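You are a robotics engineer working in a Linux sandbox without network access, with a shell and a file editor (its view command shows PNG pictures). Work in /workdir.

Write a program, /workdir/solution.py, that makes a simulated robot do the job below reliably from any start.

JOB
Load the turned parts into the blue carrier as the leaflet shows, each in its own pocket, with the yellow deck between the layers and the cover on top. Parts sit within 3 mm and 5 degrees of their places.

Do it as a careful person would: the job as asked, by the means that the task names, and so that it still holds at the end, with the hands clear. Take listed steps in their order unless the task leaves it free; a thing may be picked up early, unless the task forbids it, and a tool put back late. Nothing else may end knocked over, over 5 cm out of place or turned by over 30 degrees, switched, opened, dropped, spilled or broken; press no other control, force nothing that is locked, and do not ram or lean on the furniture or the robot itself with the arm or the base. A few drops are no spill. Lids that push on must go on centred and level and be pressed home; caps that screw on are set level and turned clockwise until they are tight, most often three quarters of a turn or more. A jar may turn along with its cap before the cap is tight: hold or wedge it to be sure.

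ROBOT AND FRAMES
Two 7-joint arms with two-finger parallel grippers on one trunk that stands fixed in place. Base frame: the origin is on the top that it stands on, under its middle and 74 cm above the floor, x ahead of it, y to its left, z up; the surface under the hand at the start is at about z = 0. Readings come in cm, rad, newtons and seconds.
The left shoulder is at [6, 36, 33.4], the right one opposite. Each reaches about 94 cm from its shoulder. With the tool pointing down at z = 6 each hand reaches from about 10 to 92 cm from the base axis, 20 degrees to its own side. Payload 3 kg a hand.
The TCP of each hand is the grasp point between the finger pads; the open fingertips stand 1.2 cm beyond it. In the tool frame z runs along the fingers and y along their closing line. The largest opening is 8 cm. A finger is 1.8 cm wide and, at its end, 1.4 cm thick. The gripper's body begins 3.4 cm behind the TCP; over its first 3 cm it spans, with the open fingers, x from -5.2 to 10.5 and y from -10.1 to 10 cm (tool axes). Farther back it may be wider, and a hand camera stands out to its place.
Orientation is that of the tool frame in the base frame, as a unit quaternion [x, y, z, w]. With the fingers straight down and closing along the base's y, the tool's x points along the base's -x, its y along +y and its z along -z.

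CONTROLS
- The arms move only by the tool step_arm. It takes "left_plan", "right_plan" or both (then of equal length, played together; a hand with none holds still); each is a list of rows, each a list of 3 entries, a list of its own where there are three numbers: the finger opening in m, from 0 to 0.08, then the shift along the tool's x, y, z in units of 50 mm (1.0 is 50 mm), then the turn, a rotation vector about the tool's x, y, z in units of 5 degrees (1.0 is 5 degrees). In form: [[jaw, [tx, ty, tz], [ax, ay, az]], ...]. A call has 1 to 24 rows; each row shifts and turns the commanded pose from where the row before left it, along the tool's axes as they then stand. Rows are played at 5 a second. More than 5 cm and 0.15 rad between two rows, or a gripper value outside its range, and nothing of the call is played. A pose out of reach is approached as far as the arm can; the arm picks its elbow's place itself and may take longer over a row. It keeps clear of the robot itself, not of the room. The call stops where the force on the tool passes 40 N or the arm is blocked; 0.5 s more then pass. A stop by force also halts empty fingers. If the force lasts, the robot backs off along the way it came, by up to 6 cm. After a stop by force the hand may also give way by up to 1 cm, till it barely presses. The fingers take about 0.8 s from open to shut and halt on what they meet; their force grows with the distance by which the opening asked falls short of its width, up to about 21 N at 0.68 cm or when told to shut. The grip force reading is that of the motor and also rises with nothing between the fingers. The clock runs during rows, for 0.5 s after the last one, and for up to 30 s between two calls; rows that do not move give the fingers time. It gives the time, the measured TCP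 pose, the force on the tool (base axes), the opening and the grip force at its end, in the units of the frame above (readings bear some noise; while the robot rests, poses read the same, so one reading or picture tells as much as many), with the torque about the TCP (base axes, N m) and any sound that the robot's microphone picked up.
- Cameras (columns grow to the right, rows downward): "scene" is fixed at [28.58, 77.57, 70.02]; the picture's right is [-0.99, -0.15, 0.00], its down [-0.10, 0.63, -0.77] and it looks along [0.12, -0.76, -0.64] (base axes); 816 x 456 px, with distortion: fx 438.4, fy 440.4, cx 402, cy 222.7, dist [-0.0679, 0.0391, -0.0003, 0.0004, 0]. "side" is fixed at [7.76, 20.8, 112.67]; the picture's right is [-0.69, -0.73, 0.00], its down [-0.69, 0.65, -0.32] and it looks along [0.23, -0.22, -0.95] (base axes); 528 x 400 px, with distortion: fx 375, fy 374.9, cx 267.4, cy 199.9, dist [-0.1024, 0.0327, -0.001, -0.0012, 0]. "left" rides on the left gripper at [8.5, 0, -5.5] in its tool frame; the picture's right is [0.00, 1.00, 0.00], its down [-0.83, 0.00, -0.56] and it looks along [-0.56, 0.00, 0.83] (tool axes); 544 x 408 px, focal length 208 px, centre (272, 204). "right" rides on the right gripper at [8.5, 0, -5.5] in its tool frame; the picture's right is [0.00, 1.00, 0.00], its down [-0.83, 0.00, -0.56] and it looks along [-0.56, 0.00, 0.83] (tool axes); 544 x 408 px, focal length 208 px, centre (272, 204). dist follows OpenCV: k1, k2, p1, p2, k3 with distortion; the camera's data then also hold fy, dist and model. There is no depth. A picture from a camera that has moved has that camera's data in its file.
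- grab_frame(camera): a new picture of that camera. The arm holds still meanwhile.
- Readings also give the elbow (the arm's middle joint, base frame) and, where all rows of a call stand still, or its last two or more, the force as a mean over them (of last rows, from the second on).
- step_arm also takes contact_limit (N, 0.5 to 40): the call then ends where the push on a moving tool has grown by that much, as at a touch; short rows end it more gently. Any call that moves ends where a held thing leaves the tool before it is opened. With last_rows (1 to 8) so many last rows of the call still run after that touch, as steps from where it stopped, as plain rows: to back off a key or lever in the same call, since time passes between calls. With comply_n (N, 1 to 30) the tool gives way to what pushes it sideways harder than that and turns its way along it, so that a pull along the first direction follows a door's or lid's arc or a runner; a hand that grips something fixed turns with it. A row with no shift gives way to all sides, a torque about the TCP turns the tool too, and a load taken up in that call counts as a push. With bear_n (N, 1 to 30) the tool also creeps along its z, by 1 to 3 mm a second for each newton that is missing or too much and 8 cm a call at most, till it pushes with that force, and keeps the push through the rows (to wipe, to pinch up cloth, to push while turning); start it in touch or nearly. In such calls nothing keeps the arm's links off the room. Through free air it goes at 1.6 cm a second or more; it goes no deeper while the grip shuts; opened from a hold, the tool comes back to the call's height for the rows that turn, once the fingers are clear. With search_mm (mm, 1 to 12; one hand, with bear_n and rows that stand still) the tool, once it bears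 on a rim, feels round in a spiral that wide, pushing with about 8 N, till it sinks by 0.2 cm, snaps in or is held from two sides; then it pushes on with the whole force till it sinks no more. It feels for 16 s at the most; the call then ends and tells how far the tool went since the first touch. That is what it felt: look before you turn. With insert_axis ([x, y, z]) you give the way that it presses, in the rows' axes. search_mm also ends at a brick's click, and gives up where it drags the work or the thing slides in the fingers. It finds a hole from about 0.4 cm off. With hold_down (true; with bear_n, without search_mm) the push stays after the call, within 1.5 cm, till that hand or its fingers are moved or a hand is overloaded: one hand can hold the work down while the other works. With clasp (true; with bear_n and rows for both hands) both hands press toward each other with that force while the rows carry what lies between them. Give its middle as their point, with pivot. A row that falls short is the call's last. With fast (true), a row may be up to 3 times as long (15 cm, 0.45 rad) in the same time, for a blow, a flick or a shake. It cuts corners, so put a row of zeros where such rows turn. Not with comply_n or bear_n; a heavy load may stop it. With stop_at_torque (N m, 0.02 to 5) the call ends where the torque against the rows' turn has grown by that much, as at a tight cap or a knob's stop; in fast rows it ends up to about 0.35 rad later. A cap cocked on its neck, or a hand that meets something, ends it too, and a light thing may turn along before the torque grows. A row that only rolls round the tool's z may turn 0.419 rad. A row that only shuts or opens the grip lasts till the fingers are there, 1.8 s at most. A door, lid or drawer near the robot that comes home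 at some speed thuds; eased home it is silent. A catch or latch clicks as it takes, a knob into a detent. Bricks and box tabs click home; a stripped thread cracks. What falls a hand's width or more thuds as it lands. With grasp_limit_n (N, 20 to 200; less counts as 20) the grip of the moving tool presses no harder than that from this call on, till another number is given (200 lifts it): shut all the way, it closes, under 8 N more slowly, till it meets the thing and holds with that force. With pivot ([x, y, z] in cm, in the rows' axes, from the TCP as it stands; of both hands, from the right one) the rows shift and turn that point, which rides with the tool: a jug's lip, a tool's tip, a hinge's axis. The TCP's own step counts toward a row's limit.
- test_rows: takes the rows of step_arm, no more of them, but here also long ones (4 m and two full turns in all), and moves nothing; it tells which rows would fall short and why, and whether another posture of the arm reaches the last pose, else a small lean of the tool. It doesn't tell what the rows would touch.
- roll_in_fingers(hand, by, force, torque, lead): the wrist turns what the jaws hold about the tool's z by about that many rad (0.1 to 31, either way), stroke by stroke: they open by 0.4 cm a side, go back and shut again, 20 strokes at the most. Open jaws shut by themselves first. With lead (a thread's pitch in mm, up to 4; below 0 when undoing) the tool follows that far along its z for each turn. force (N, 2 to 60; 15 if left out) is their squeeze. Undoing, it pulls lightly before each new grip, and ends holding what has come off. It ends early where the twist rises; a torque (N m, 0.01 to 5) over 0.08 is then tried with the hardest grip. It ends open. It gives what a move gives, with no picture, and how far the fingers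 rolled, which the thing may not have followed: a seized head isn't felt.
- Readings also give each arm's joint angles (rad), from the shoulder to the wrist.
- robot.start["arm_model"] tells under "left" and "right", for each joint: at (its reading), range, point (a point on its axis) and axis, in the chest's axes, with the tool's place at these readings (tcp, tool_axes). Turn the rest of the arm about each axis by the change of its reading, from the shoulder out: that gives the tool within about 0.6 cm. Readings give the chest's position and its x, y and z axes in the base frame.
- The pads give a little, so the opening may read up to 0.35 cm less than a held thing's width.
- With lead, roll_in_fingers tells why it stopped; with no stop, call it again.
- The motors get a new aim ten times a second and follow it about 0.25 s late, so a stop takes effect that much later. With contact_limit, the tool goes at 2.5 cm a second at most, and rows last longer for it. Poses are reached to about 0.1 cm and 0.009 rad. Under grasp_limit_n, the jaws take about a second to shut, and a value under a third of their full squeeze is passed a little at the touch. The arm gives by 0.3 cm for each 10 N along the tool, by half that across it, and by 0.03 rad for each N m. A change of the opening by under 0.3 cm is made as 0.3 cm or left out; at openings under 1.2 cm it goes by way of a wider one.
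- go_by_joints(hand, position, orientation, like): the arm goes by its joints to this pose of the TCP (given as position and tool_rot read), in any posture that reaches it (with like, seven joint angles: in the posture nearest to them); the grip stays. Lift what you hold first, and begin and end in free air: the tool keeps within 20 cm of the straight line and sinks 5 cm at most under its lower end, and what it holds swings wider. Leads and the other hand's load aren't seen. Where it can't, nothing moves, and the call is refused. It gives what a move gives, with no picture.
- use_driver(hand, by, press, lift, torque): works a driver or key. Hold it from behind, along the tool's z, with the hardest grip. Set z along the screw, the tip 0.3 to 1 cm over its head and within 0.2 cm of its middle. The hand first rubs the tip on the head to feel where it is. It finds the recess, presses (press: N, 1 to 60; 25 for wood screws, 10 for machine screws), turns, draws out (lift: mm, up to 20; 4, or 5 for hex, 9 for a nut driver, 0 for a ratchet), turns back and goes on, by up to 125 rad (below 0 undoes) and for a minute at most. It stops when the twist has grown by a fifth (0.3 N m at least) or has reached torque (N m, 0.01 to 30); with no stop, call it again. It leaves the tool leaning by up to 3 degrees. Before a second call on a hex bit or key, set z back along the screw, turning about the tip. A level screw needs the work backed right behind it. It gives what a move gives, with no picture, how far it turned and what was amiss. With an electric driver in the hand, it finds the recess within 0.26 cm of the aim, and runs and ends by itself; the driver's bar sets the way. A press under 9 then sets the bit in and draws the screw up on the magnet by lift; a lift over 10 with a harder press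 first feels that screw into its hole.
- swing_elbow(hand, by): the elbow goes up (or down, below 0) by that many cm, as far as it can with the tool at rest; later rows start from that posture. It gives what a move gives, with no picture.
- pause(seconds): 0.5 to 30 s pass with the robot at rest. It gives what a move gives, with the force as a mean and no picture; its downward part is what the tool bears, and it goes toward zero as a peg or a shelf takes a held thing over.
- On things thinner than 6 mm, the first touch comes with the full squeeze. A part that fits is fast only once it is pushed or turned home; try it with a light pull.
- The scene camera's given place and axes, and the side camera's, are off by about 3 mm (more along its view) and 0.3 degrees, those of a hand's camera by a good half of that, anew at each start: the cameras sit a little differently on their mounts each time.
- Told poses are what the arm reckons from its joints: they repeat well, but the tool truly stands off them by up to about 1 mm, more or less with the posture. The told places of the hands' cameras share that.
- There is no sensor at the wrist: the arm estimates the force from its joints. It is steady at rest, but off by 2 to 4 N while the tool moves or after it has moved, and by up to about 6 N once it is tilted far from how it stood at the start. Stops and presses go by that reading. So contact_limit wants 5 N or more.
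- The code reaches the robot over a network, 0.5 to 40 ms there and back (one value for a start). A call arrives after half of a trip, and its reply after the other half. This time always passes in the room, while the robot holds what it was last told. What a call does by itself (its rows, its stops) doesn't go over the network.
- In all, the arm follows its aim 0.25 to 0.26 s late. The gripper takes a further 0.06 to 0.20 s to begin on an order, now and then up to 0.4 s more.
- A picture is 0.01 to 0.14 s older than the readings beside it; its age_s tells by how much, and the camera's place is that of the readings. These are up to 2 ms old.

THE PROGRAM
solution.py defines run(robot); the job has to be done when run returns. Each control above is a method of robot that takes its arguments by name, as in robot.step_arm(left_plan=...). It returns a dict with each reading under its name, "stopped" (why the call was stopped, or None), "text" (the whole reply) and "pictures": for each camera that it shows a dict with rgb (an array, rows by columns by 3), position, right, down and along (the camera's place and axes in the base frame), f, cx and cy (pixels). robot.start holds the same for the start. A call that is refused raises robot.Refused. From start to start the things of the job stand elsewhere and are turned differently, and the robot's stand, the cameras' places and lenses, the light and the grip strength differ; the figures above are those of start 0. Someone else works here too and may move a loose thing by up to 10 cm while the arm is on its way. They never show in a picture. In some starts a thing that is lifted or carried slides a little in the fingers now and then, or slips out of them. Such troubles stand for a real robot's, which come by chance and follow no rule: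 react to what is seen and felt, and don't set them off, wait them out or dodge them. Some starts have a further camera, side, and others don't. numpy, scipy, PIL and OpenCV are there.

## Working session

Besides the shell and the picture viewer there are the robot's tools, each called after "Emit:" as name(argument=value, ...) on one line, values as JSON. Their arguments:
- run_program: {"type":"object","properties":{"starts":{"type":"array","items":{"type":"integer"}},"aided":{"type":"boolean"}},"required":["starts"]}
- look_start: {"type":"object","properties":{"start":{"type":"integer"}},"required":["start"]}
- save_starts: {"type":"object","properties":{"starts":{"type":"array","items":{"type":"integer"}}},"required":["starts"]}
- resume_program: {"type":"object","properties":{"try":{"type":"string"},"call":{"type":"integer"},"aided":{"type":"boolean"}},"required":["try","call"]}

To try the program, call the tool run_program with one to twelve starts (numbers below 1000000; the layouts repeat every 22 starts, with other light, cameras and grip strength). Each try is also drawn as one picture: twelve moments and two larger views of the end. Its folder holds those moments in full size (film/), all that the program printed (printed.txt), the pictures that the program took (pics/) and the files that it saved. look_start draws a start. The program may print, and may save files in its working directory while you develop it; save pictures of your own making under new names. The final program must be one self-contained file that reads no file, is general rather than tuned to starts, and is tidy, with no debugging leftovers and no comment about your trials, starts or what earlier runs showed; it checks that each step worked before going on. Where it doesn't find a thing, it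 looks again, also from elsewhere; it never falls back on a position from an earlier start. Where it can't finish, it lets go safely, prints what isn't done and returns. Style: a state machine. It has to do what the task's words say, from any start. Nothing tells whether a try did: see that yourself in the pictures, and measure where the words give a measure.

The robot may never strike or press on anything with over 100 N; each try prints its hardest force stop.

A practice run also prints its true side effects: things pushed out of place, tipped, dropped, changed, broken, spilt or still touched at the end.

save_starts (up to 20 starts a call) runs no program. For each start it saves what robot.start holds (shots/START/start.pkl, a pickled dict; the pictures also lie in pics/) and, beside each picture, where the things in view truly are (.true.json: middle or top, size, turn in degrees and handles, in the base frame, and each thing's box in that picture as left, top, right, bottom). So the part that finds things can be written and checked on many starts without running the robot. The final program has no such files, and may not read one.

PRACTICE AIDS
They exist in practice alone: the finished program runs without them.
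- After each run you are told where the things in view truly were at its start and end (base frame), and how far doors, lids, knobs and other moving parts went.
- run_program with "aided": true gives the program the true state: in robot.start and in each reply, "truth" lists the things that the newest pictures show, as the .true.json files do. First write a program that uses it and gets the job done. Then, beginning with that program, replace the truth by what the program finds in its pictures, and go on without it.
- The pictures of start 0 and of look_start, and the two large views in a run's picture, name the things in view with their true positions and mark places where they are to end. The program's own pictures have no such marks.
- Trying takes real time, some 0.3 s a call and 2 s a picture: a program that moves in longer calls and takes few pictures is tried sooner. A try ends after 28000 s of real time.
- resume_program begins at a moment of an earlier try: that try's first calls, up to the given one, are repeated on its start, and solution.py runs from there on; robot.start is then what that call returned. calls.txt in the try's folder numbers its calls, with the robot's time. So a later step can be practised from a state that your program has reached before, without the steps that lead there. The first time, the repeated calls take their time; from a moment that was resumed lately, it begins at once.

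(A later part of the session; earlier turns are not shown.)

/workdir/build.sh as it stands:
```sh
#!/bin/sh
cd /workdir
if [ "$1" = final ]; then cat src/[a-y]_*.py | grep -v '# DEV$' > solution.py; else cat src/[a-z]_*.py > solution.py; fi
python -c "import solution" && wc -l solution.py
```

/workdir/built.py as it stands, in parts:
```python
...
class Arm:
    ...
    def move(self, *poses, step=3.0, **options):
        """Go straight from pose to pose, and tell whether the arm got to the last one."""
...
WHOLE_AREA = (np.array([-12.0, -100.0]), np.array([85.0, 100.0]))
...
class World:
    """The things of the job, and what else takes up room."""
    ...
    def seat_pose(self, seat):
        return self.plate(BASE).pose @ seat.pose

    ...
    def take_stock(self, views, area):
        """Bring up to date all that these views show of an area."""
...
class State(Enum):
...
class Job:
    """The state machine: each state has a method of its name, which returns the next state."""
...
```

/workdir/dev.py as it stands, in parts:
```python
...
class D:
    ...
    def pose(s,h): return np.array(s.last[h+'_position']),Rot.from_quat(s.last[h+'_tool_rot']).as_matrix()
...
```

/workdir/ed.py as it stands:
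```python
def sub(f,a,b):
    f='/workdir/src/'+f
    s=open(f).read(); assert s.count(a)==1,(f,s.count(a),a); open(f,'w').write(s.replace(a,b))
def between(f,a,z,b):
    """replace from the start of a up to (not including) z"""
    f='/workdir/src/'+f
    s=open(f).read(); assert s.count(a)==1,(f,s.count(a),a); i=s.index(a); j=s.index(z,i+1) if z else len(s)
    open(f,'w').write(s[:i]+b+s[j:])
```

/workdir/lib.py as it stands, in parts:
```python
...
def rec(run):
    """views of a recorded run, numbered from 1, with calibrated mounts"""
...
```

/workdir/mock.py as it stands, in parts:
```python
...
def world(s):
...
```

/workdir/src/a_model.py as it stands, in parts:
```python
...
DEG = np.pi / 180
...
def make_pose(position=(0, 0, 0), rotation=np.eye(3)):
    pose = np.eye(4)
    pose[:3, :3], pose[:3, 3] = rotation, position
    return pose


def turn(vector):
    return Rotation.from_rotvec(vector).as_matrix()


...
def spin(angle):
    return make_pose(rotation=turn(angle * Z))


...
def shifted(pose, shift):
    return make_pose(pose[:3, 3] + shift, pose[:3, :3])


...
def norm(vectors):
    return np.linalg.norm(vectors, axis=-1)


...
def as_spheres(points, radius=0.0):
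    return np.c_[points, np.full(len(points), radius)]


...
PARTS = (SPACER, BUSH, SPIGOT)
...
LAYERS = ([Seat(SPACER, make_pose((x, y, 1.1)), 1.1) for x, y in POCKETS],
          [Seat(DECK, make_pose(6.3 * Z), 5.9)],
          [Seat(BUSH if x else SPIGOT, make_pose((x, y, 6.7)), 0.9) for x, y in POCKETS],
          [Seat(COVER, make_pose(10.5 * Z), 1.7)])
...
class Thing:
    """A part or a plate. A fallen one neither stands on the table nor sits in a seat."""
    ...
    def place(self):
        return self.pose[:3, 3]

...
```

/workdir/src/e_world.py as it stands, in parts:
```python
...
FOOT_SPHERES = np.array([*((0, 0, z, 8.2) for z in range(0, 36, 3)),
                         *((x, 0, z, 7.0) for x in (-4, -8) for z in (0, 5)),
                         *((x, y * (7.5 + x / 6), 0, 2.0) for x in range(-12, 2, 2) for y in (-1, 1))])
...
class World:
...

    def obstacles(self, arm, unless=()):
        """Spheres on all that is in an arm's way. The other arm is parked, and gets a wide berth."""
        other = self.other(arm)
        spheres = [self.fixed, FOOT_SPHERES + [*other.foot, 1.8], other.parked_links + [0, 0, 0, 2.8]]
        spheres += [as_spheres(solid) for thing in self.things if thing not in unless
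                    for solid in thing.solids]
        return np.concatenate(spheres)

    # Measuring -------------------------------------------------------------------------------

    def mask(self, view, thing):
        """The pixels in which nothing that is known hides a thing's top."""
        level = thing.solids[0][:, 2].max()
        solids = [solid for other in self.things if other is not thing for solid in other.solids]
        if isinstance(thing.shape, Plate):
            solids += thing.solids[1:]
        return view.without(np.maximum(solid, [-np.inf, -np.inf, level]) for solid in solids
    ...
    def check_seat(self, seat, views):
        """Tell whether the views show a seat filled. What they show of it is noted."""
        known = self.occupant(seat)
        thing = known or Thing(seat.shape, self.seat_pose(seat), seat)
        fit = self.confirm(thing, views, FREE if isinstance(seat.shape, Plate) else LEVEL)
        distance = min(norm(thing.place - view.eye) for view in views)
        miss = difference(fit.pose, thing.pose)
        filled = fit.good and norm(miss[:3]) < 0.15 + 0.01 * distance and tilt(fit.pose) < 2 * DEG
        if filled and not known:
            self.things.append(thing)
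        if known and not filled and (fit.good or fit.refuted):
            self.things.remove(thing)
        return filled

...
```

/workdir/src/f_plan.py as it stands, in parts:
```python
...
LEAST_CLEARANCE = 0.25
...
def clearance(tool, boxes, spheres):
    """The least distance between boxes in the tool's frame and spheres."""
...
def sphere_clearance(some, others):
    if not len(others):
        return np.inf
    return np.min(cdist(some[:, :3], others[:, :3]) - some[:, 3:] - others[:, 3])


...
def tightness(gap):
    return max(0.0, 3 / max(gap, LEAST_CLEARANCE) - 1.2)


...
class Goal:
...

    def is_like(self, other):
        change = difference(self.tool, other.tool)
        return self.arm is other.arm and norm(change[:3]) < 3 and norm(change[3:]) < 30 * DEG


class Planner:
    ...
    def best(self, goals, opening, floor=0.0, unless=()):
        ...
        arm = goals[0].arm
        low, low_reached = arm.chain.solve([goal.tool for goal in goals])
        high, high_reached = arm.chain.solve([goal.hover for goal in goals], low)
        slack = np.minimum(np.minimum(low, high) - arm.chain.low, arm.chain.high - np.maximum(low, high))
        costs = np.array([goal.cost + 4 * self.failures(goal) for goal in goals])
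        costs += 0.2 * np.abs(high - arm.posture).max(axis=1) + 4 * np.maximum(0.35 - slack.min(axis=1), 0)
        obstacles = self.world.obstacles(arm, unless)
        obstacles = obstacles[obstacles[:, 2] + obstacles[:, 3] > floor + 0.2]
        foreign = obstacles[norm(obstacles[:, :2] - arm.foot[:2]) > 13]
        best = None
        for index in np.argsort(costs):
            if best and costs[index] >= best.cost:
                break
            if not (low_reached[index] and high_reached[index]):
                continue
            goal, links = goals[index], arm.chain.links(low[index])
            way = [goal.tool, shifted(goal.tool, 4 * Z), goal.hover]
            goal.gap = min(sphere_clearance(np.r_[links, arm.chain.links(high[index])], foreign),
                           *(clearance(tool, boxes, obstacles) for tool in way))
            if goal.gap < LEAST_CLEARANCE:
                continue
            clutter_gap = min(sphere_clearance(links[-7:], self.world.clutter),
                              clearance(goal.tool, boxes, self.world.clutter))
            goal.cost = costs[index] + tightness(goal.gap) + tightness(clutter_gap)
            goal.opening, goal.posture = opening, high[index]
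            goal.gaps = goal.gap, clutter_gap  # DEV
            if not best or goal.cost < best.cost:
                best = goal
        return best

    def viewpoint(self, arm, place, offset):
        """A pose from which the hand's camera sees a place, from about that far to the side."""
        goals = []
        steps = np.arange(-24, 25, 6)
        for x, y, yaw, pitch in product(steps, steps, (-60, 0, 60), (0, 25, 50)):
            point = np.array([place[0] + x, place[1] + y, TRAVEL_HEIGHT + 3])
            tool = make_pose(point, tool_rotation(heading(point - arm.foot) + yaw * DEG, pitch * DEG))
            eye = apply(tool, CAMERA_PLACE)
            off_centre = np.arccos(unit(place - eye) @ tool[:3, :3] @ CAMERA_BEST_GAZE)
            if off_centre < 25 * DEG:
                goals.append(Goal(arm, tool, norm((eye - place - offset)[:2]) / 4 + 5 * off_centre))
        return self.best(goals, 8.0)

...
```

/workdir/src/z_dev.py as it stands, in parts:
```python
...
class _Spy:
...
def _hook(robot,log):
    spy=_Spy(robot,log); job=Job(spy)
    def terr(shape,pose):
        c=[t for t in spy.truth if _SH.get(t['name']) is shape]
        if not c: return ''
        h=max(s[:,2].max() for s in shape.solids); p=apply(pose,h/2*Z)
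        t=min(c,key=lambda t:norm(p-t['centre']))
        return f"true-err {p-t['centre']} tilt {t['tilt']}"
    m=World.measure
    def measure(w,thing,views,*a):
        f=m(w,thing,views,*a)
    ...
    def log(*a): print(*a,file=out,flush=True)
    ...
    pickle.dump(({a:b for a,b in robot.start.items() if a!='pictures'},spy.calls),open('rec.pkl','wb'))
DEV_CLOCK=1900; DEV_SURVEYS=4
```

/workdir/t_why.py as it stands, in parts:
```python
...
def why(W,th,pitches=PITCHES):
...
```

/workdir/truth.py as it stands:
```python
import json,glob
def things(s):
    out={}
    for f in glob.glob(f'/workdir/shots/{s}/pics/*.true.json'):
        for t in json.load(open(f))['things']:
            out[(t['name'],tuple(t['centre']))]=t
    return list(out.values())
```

```bash
cd /workdir && python - <<'E'
from ed import *
sub('e_world.py','0.15 + 0.01 * distance','0.1 + 0.017 * distance')
E
./build.sh; export OMP_NUM_THREADS=1 OPENBLAS_NUM_THREADS=1; (python mock.py 5 8 20 21 > tmp/m1.txt &  python mock.py 2 9 11 17 19 > tmp/m2.txt; wait); cat tmp/m1.txt tmp/m2.txt | cut -c1-700
```

```text
1788 solution.py
5 | 16 | gap 0.67 pitched 8 53s | spigot[ 21. -27.] l y-117 p-20 c14.1 g0.3/38.2 |   down [18.  4.] l y146 p-20 c0.7 g1.9/39.3 | bush[ 17. -49.] r y-46 p35 c12.9 g2.7/38.5 |   down [ 30. -60.] r y7 p35 c0.1 g13.2/31.0
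8 | 18 | gap 0.30 pitched 10 37s | bush[ 22. -33.] r y-50 p55 c11.0 g0.6/21.9 |   down [ 36. -67.] r y-109 p55 c0.2 g4.8/32.5 | spacer[  9. -58.] r y-80 p35 c13.1 g6.5/44.6 |   down [  9. -70.] r y-49 p35 c0.1 g13.9/46.5 | spacer[ 17. -48.] r y-39 p45 c13.4 g2.9/30.4 |   down [26. 22.] r y-16 p45 c0.4 g4.2/14.2 |   seat spacer [ 7.2 -4. ] l y97 p20 c10.6 g0.3/32.4 | bush[ 2. 18.] r y-30 p55 c17.2 g0.6/40.3 |   down [30. 11.] r y16 p55 c0.2 g3.0/12.2
20 | 17 | gap 0.76 pitched 6 51s | spacer[ 8. 20.] r y121 p-20 c11.0 g0.4/52.4 | spacer[27. 37.] l y11 p35 c13.3 g6.5/18.3 |   down [40. 37.] l y41 p35 c0.1 g2.6/5.8 | spacer[ 11. -47.] r y-67 p55 c17.6 g0.8/44.4 |   down [ 18. -68.] r y-15 p55 c0.1 g9.9/39.3 | bush[ 16. -19.] l y21 p20 c9.3 g0.4/40.9 | spigot[ 24. -48.] r y-34 p35 c13.2 g7.2/33.6 |   down [ 36. -53.] r y-64 p35 c0.1 g9.7/29.2
21 | 17 | gap 0.67 pitched 9 59s | spacer[ 25. -31.] r y9 p35 c13.6 g4.5/39.8 |   down [ 38. -23.] r y-20 p35 c0.1 g5.9/27.6 | spacer[11. 48.] l y66 p55 c15.5 g1.7/44.7 |   down [ 38. -23.] l y21 p55 c0.4 g5.2/11.1 | deck[50. 38.] l y-4 p12 c3.1 g6.4/8.6 | spigot[30. 40.] l y67 p45 c13.9 g2.4/28.4 |   down [39. 46.] l y90 p45 c0.0 g10.2/27.5
2 | 17 | gap 0.67 pitched 7 50s |   down [33. 12.] l y-164 p-20 c0.2 g2.8/15.7 |   down [18. 12.] r y2 p20 c0.3 g4.0/38.4 | bush[ 14. -49.] r y-58 p45 c13.5 g2.5/40.2 |   down [ 51. -15.] r y-87 p45 c1.3 g2.1/1.5 | cover[ 50. -41.] r y-1 p12 c3.0 g4.5/7.8
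9 | 17 | gap 0.67 pitched 9 50s | spacer[10. -0.] l y-0 p45 c12.5 g2.1/38.8 |   down [24.  6.] l y7 p45 c0.1 g3.0/26.1 | spacer[ 23. -41.] r y-44 p35 c15.3 g1.1/34.6 |   down [20.  4.] r y-14 p35 c0.3 g3.0/37.3 |   down [ 51. -14.] r y-42 p12 c0.2 g3.9/4.3 | cover[ 51. -41.] r y-1 p12 c3.0 g4.9/9.4
11 | 17 | gap 0.67 pitched 8 31s |   down [18. -0.] l y167 p-20 c1.5 g1.3/39.4 |   down [51. -8.] r y-47 p20 c0.2 g4.1/2.6 | spigot[  8. -55.] r y-81 p35 c13.5 g4.8/51.7 |   down [  9. -70.] r y-43 p35 c0.1 g21.0/53.6 | cover[ 50. -34.] r y-6 p12 c2.6 g1.7/7.3
17 | 17 | gap 0.67 pitched 10 67s |   down [38. 22.] r y-16 p20 c0.3 g6.4/12.0 | bush[ 15. -51.] r y-68 p35 c13.1 g2.3/40.6 |   down [22.  6.] r y23 p35 c0.4 g2.7/29.5 | spigot[ 14. -45.] r y-45 p55 c16.0 g1.3/34.5 |   down [ 28. -62.] r y7 p55 c0.1 g8.2/24.3 | cover[ 49. -36.] r y4 p12 c2.6 g1.6/6.9
19 | 17 | gap 0.76 pitched 7 54s | spigot[ 14. -26.] r y61 p55 c7.6 g1.9/36.2 |   down [ 32. -59.] r y-44 p55 c0.3 g3.3/30.1 | spacer[20. 33.] l y12 p55 c14.9 g2.3/23.7 |   down [40. 40.] l y65 p55 c0.1 g8.4/3.8 | bush[ 10. -50.] r y-72 p45 c13.7 g2.2/50.5 |   down [ 12. -70.] r y-26 p45 c0.1 g23.6/50.4
```

```bash
cd /workdir && python - <<'E'
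from t_why import *
V,arms,calls=rec('015_start115'); W=World(arms); W.take_stock(V[1:9],WHOLE_AREA)
th=min(W.things,key=lambda t:norm(t.place[:2]-[21,-27])); why(W,th,np.array([-16,-20,-24,55,62,70])*DEG)
W.things=[t for t in W.things if t is th or t.shape not in PARTS]; print('bare'); why(W,th,np.array([62,70])*DEG)
W.things+=[Thing(s.shape,W.seat_pose(s),s) for l in LAYERS[:3] for s in l]; print('full'); why(W,th,np.array([-12,-20,55,62,70])*DEG)
E
cat t_probe.py | head -30; ls runs | head -30 | tr '\n' ' '
```

```text
left | -16 | 42 | 41 | 0.25 hand-olinks -127 0.5 link-olinks | 0.08 link-olinks -135 0.54 hand-olinks
left | -20 | 41 | 40 | 0.5 link-olinks -120 0.68 hand-olinks | 0.14 hand-olinks -112 0.5 hand-carrier[ 32. -10.]
left | -24 | 40 | 39 | 0.0 hand-carrier[ 32. -10.] -105 0.28 hand-olinks | 0.0 hand-carrier[ 32. -10.] -112 0.28 link-olinks
left | 55 | 28 | 28 | -0.14 hand-olinks 38 0.0 hand-carrier[ 32. -10.] | -0.18 hand-olinks 30 0.0 hand-carrier[ 32. -10.]
left | 62 | 26 | 26 | 0.0 hand-carrier[ 32. -10.] 53 0.0 hand-spacer[ 32. -31.] | 0.0 hand-carrier[ 32. -10.] 45 0.0 hand-spacer[ 32. -31.]
left | 70 | 24 | 24 | 0.0 hand-carrier[ 32. -10.] 53 0.0 hand-spacer[ 32. -31.] | 0.0 hand-carrier[ 32. -10.] 45 0.0 hand-spacer[ 32. -31.]
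right | -16 | 0 | 0
right | -20 | 0 | 0
right | -24 | 0 | 0
right | 55 | 27 | 20 | 0.55 hand-carrier[ 32. -10.] 105 0.85 hand-spacer[ 13. -16.] | 0.0 hand-carrier[ 32. -10.] 98 0.97 hand-spacer[ 13. -16.]
right | 62 | 31 | 22 | 0.0 hand-spacer[ 13. -16.] 113 0.44 hand-fixed | 0.0 hand-spacer[ 13. -16.] 105 0.64 hand-carrier[ 32. -10.]
right | 70 | 35 | 24 | 0.0 hand-spacer[ 13. -16.] 113 0.42 hand-fixed | 0.0 hand-spacer[ 13. -16.] 105 0.75 hand-carrier[ 32. -10.]
bare
left | 62 | 26 | 26 | 0.0 hand-carrier[ 32. -10.] 53 0.73 hand-olinks | 0.0 hand-carrier[ 32. -10.] 45 1.0 hand-olinks
left | 70 | 24 | 24 | 0.0 hand-carrier[ 32. -10.] 53 2.3 hand-olinks | 0.0 hand-carrier[ 32. -10.] 45 2.58 hand-olinks
right | 62 | 31 | 22 | 0.64 hand-carrier[ 32. -10.] 105 1.49 hand-fixed | 0.44 hand-fixed 113 1.46 hand-carrier[ 32. -10.]
right | 70 | 35 | 24 | 0.75 hand-carrier[ 32. -10.] 105 1.85 hand-fixed | 0.42 hand-fixed 113 0.95 hand-carrier[ 32. -10.]
full
left | -12 | 42 | 42 | -0.01 hand-olinks -142 -0.01 link-olinks | -0.16 hand-olinks -135 0.0 hand-bush[ 28. -17.]
left | -20 | 41 | 40 | 0.0 hand-bush[ 28. -17.] -112 0.0 hand-deck[ 32. -10.] | 0.0 hand-bush[ 28. -17.] -120 0.0 hand-deck[ 32. -10.]
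left | 55 | 28 | 28 | -0.14 hand-olinks 38 0.0 hand-bush[ 28. -17.] | -0.18 hand-olinks 30 0.0 hand-bush[ 28. -17.]
left | 62 | 26 | 26 | 0.0 hand-bush[ 28. -17.] 53 0.0 hand-bush[ 36. -17.] | 0.0 hand-bush[ 28. -17.] 45 0.0 hand-bush[ 36. -17.]
left | 70 | 24 | 24 | 0.0 hand-bush[ 28. -17.] 53 0.0 hand-bush[ 36. -17.] | -0.44 link-bush[ 36. -17.] -15 -0.22 link-deck[ 32. -10.]
right | -12 | 0 | 0
right | -20 | 0 | 0
right | 55 | 27 | 20 | 0.0 hand-carrier[ 32. -10.] -37 0.0 hand-deck[ 32. -10.] | 0.0 hand-bush[ 28. -17.] 105 0.0 hand-deck[ 32. -10.]
right | 62 | 31 | 22 | 0.0 hand-carrier[ 32. -10.] -37 0.0 hand-deck[ 32. -10.] | 0.0 hand-carrier[ 32. -10.] -45 0.0 hand-deck[ 32. -10.]
right | 70 | 35 | 24 | 0.0 hand-carrier[ 32. -10.] -30 0.0 hand-deck[ 32. -10.] | 0.0 hand-carrier[ 32. -10.] -37 0.0 hand-deck[ 32. -10.]
from mock import *
import re
job=world(8); W=job.world; L,R=job.arms
for tag,b,z,yo,pit,P,t,jaw in pickle.load(open('runs/012_start8/probe.pkl','rb')):
    m=re.search(r'\(row (\d+): ([^;]*); short by ([\d.]+)',t)
    if not m: print(tag,b,z,yo,pit,t[:25],end=' | '); continue
    i=int(m[1])-1; foot={'own':R.foot,'far':L.foot,'stand':0*X}[tag]; T=shifted(P[i],min(float(m[3]),.75)*unit(P[0]-P[1])[:3,3]*0); B=[*HAND_BOXES,*finger_boxes(jaw)]
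    print(tag,b,z,yo,pit,'r%.1f'%norm((T[:3,3]-foot)[:2]),m[2][-9:],m[3],'g%.1f/%.1f'%(clearance(T,B,W.fixed),min(9,clearance(T,B,L.parked_links))),end=' | ')
003_start0 004_start0 005_start0 006_start0 007_start0 007_start1 007_start18 007_start20 007_start4 007_start8 008_start0 009_start0 009_start18 009_start8 010_start8 011_start100 011_start101 011_start102 011_start103 011_start104 011_start105 011_start106 011_start107 012_start8 013_start0 013_start1 013_start100 013_start103 013_start105 013_start4 
```

```bash
cd /workdir && python - <<'E'
from ed import *
between('e_world.py','    def obstacles(','    # Measuring','''    def berth(self, arm):
        """Spheres round the other arm, which is parked. The robot may refuse to move into them."""
        other = self.other(arm)
        return np.r_[FOOT_SPHERES + [*other.foot, 1.8], other.parked_links + [0, 0, 0, 2.8]]

    def obstacles(self, arm, unless=()):
        """Spheres on all that is known to be in an arm's way."""
        things = [as_spheres(solid) for thing in self.things if thing not in unless for solid in thing.solids]
        return np.concatenate([self.fixed, self.berth(arm) - [0, 0, 0, 1.0], *things])

''')
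between('f_plan.py','        foreign = obstacles[','    def viewpoint(','''        best = None
        for index in np.argsort(costs):
            if best and costs[index] >= best.cost:
                break
            if not (low_reached[index] and high_reached[index]):
                continue
            goal, links = goals[index], np.r_[arm.chain.links(high[index]), arm.chain.links(low[index])]
            goal.gap = goal.room(boxes, links, obstacles)
            if goal.gap < LEAST_CLEARANCE:
                continue
            goal.gap = min(goal.gap, goal.room(boxes, links, self.world.berth(arm)))
            clutter_gap = min(sphere_clearance(links[-7:], self.world.clutter),
                              clearance(goal.tool, boxes, self.world.clutter))
            goal.cost = costs[index] + tightness(goal.gap) + tightness(max(clutter_gap, 0))
            goal.opening, goal.posture = opening, high[index]
            goal.gaps = goal.gap, clutter_gap  # DEV
            if not best or goal.cost < best.cost:
                best = goal
        return best

''')
sub('f_plan.py','''    def is_like(self, other):''','''    def room(self, boxes, links, spheres):
        """The least distance from spheres to the hand on its way down, and to the arm's links."""
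        foreign = spheres[norm(spheres[:, :2] - self.arm.foot[:2]) > 13]
        way = (self.hover, shifted(self.tool, 4 * Z), self.tool)
        return min(sphere_clearance(links, foreign), *(clearance(tool, boxes, spheres) for tool in way))

    def is_like(self, other):''')
sub('f_plan.py','''    return max(0.0, 3 / max(gap, LEAST_CLEARANCE) - 1.2)''','''    return max(0.0, 3 / max(gap, LEAST_CLEARANCE) - 1.2) + 4 * max(0.0, -gap)''')
E
./build.sh; export OMP_NUM_THREADS=1 OPENBLAS_NUM_THREADS=1; (python mock.py 5 > tmp/m1.txt &  python mock.py 8 20 > tmp/m2.txt; wait); head -8 tmp/m1.txt; cut -c1-700 tmp/m2.txt
```

```text
1794 solution.py
5
   16
   gap 0.67 pitched 8 51s
   spigot[ 21. -27.] l y-117 p-20 c14.1 g0.3/38.2
     down [18.  4.] l y146 p-20 c0.7 g1.9/39.3
   spacer[ 13. -17.] l y-99 p-0 c0.5 g2.7/42.9
     seat spacer [ 0. -4.] l y-68 p-0 c0.1 g5.5/33.3
   spacer[ 35. -58.] r y-72 p-0 c1.7 g5.9/32.3
8 | 18 | gap 0.30 pitched 10 39s | bush[ 22. -33.] r y-50 p55 c11.0 g0.6/21.9 |   down [ 36. -67.] r y-109 p55 c0.2 g4.8/32.5 | spacer[  9. -58.] r y-80 p35 c13.1 g6.5/44.6 |   down [  9. -70.] r y-49 p35 c0.1 g13.9/46.5 | spacer[ 17. -48.] r y-39 p45 c13.4 g2.9/30.4 |   down [26. 22.] r y-16 p45 c0.4 g4.2/14.2 |   seat spacer [ 7.2 -4. ] l y97 p20 c10.6 g0.3/32.4 | bush[ 2. 18.] r y-30 p55 c17.2 g0.6/40.3 |   down [30. 11.] r y16 p55 c0.2 g3.0/12.2
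20 | 17 | gap 0.76 pitched 6 53s | spacer[ 8. 20.] r y121 p-20 c11.0 g0.4/52.4 | spacer[27. 37.] l y11 p35 c13.3 g6.5/18.3 |   down [40. 37.] l y41 p35 c0.1 g2.6/5.8 | spacer[ 11. -47.] r y-67 p55 c17.6 g0.8/44.4 |   down [ 18. -68.] r y-15 p55 c0.1 g9.9/39.3 | bush[ 16. -19.] l y21 p20 c9.3 g0.4/40.9 | spigot[ 24. -48.] r y-34 p35 c13.2 g7.2/33.6 |   down [ 36. -53.] r y-64 p35 c0.1 g9.7/29.2
```

```bash
cd /workdir && cat slips.py | head -30; python slips.py 011 | cut -c1-200; python slips.py 014 | cut -c1-200; python slips.py 015 | cut -c1-200
```

```text
from lib import *
import re
for f in sorted(glob.glob(f'/workdir/runs/{sys.argv[1]}*/rec.pkl')):
    start,calls=pickle.load(open(f,'rb')); pic=0
    for i,(n,k,c) in enumerate(calls):
        if n=='grab_frame': pic+=1; continue
        if isinstance(c,str) or 'left the tool' not in str(c['stopped']): continue
        h='left' if '(left hand' in c['stopped'] else 'right'; p=np.array(c[h+'_position'])
        before={(t['name'],tuple(t['centre'])) for n2,_,c2 in calls[:i] if n2=='grab_frame' for t in c2['truth']}
        after=[t for c2 in [c2 for n2,_,c2 in calls[i:] if n2=='grab_frame'][:11] for t in c2['truth'] if t['name'] in SH]
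        w=[c2[h+'_width'] for n2,_,c2 in calls[:i] if n2!='grab_frame' and not isinstance(c2,str)][-1]
        name=min([SPACER,BUSH,SPIGOT,DECK,COVER],key=lambda s:abs(s.grip_width-w))
        new=[t for t in after if SH[t['name']] is name and not any(a==t['name'] and norm(np.array(b)-t['centre'])<.15 for a,b in before)]
        print(f.split('/')[3],'pic',pic,'t',c['clock'],n[:4],name.name,p,'->',[(t['centre'],t['tilt']) for t in new[:1]],re.findall('sound.*',c['text'])[:1])
011_start103 pic 21 t 138.2 step spacer [ 35.47 -10.07   7.32] -> [([35.4, -10.0, 3.6], 0)] []
011_start106 pic 31 t 181.3 step spacer [36.08 45.58 18.08] -> [([35.1, 47.7, 2.5], 0)] []
011_start106 pic 70 t 450.9 step bush [33.2  67.92 18.97] -> [([33.6, 68.0, 1.8], 0)] []
011_start106 pic 80 t 505.3 step bush [33.49 67.81 13.71] -> [([30.7, 68.2, 1.8], 0)] []
014_start109 pic 20 t 132.0 step spacer [ 38.83 -30.73  18.12] -> [([39.3, -33.2, 2.5], 0)] []
014_start109 pic 43 t 304.4 step spacer [10.73 47.51 14.93] -> [([11.5, 47.1, 2.5], 0)] []
014_start110 pic 61 t 401.3 go_b bush [ 36.52 -10.41  19.1 ] -> [([41.1, -10.3, 2.0], 90)] []
014_start110 pic 99 t 638.9 step bush [ 25.5  -64.1   19.09] -> [([25.2, -58.6, 2.0], 90)] []
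014_start111 pic 32 t 245.4 go_b spacer [29.77 60.75 19.15] -> [([34.2, 69.8, 2.5], 180)] []
014_start111 pic 44 t 315.4 step spacer [25.41 30.76 14.84] -> [([23.1, 31.5, 2.5], 0)] []
014_start111 pic 52 t 373.1 go_b spacer [33.79 56.3  19.09] -> [([31.5, 59.9, 2.5], 0)] []
014_start111 pic 97 t 611.9 step spigot [ 37.87 -29.51  17.99] -> [([38.5, -32.7, 1.8], 0)] []
014_start112 pic 25 t 180.7 go_b spacer [ 36.34 -51.74  19.11] -> [([34.4, -53.9, 2.5], 0)] []
014_start114 pic 20 t 129.7 go_b spacer [33.29 12.46 20.  ] -> [([38.7, 12.7, 2.5], 0)] []
014_start115 pic 21 t 155.1 step spacer [ 35.54 -17.16   8.67] -> [([35.4, -17.3, 3.6], 0)] []
014_start119 pic 15 t 104.1 go_b spacer [ 38.83 -41.21  19.23] -> [([35.4, -42.0, 2.5], 0)] []
014_start119 pic 30 t 208.6 step spacer [ 14.25 -18.7   16.07] -> [([11.6, -17.4, 2.5], 0)] []
014_start119 pic 66 t 452.0 step bush [44.06 21.5  12.99] -> [([43.5, 20.7, 1.8], 0)] []
015_start115 pic 10 t 64.1 step spacer [ 12.86 -16.48  19.07] -> [([16.1, -16.4, 2.5], 0)] []
015_start115 pic 66 t 452.1 step cover [22.73 23.1   5.23] -> [] []
015_start120 pic 35 t 253.0 go_b spacer [ 31.46 -42.73  19.18] -> [([31.7, -38.5, 2.5], 0)] []
015_start120 pic 71 t 487.5 step bush [20.   22.06  6.08] -> [([20.2, 22.3, 1.8], 0)] []
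015_start122 pic 59 t 419.6 step spigot [ 19.28 -18.77   5.74] -> [([19.6, -19.0, 1.8], 0)] []
015_start122 pic 69 t 481.5 step bush [38.43 42.62 18.99] -> [([35.7, 42.6, 1.8], 0)] []
```

```bash
cd /workdir && python - <<'E'
from ed import *
sub('z_dev.py',"""                r=g()
""","""                r=g()
                if DEV_DROPS and name=='grasp' and r is State.CARRY:
                    job.ng=getattr(job,'ng',0)+1; plate=job.thing.shape not in PARTS; job.dropmode=None
                    if getattr(job,'nd',0)<4 and rng.random()<(0.22 if plate else 0.25): job.dropmode='grasp' if rng.random()<(0.7 if plate else 0.45) else 'carry'
                if DEV_DROPS and name==getattr(job,'dropmode',None) and r in(State.CARRY,State.ALIGN):
                    a=job.arm; job.nd=getattr(job,'nd',0)+1; job.dropmode=None; d=spin(rng.uniform(0,7))[:3,0]
                    if job.thing.shape in PARTS and name=='grasp': a.move(a.aim@make_pose(rotation=turn(rng.uniform(25,50)*DEG*Y*(1 if a.aim[2,0]<.3 else -1))))
                    elif name=='carry': a.move(shifted(a.aim,rng.uniform(-3,3,3)*[1,1,0]))
                    a.jaw=min(a.width+1.5,8); a.move(shifted(a.aim,3*d),step=1.0); log('   DROP',job.thing.shape.name,a.pose[:3,3]); r=State.LOST
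""")
sub('z_dev.py',"    spy=_Spy(robot,log); job=Job(spy)\n","    spy=_Spy(robot,log); job=Job(spy); rng=np.random.default_rng(int(np.asarray(robot.start['pictures']['scene']['rgb']).sum()))\n")
sub('z_dev.py','DEV_CLOCK=1900','DEV_DROPS=True; DEV_CLOCK=1900')
E
./build.sh
```

```text
1802 solution.py
```

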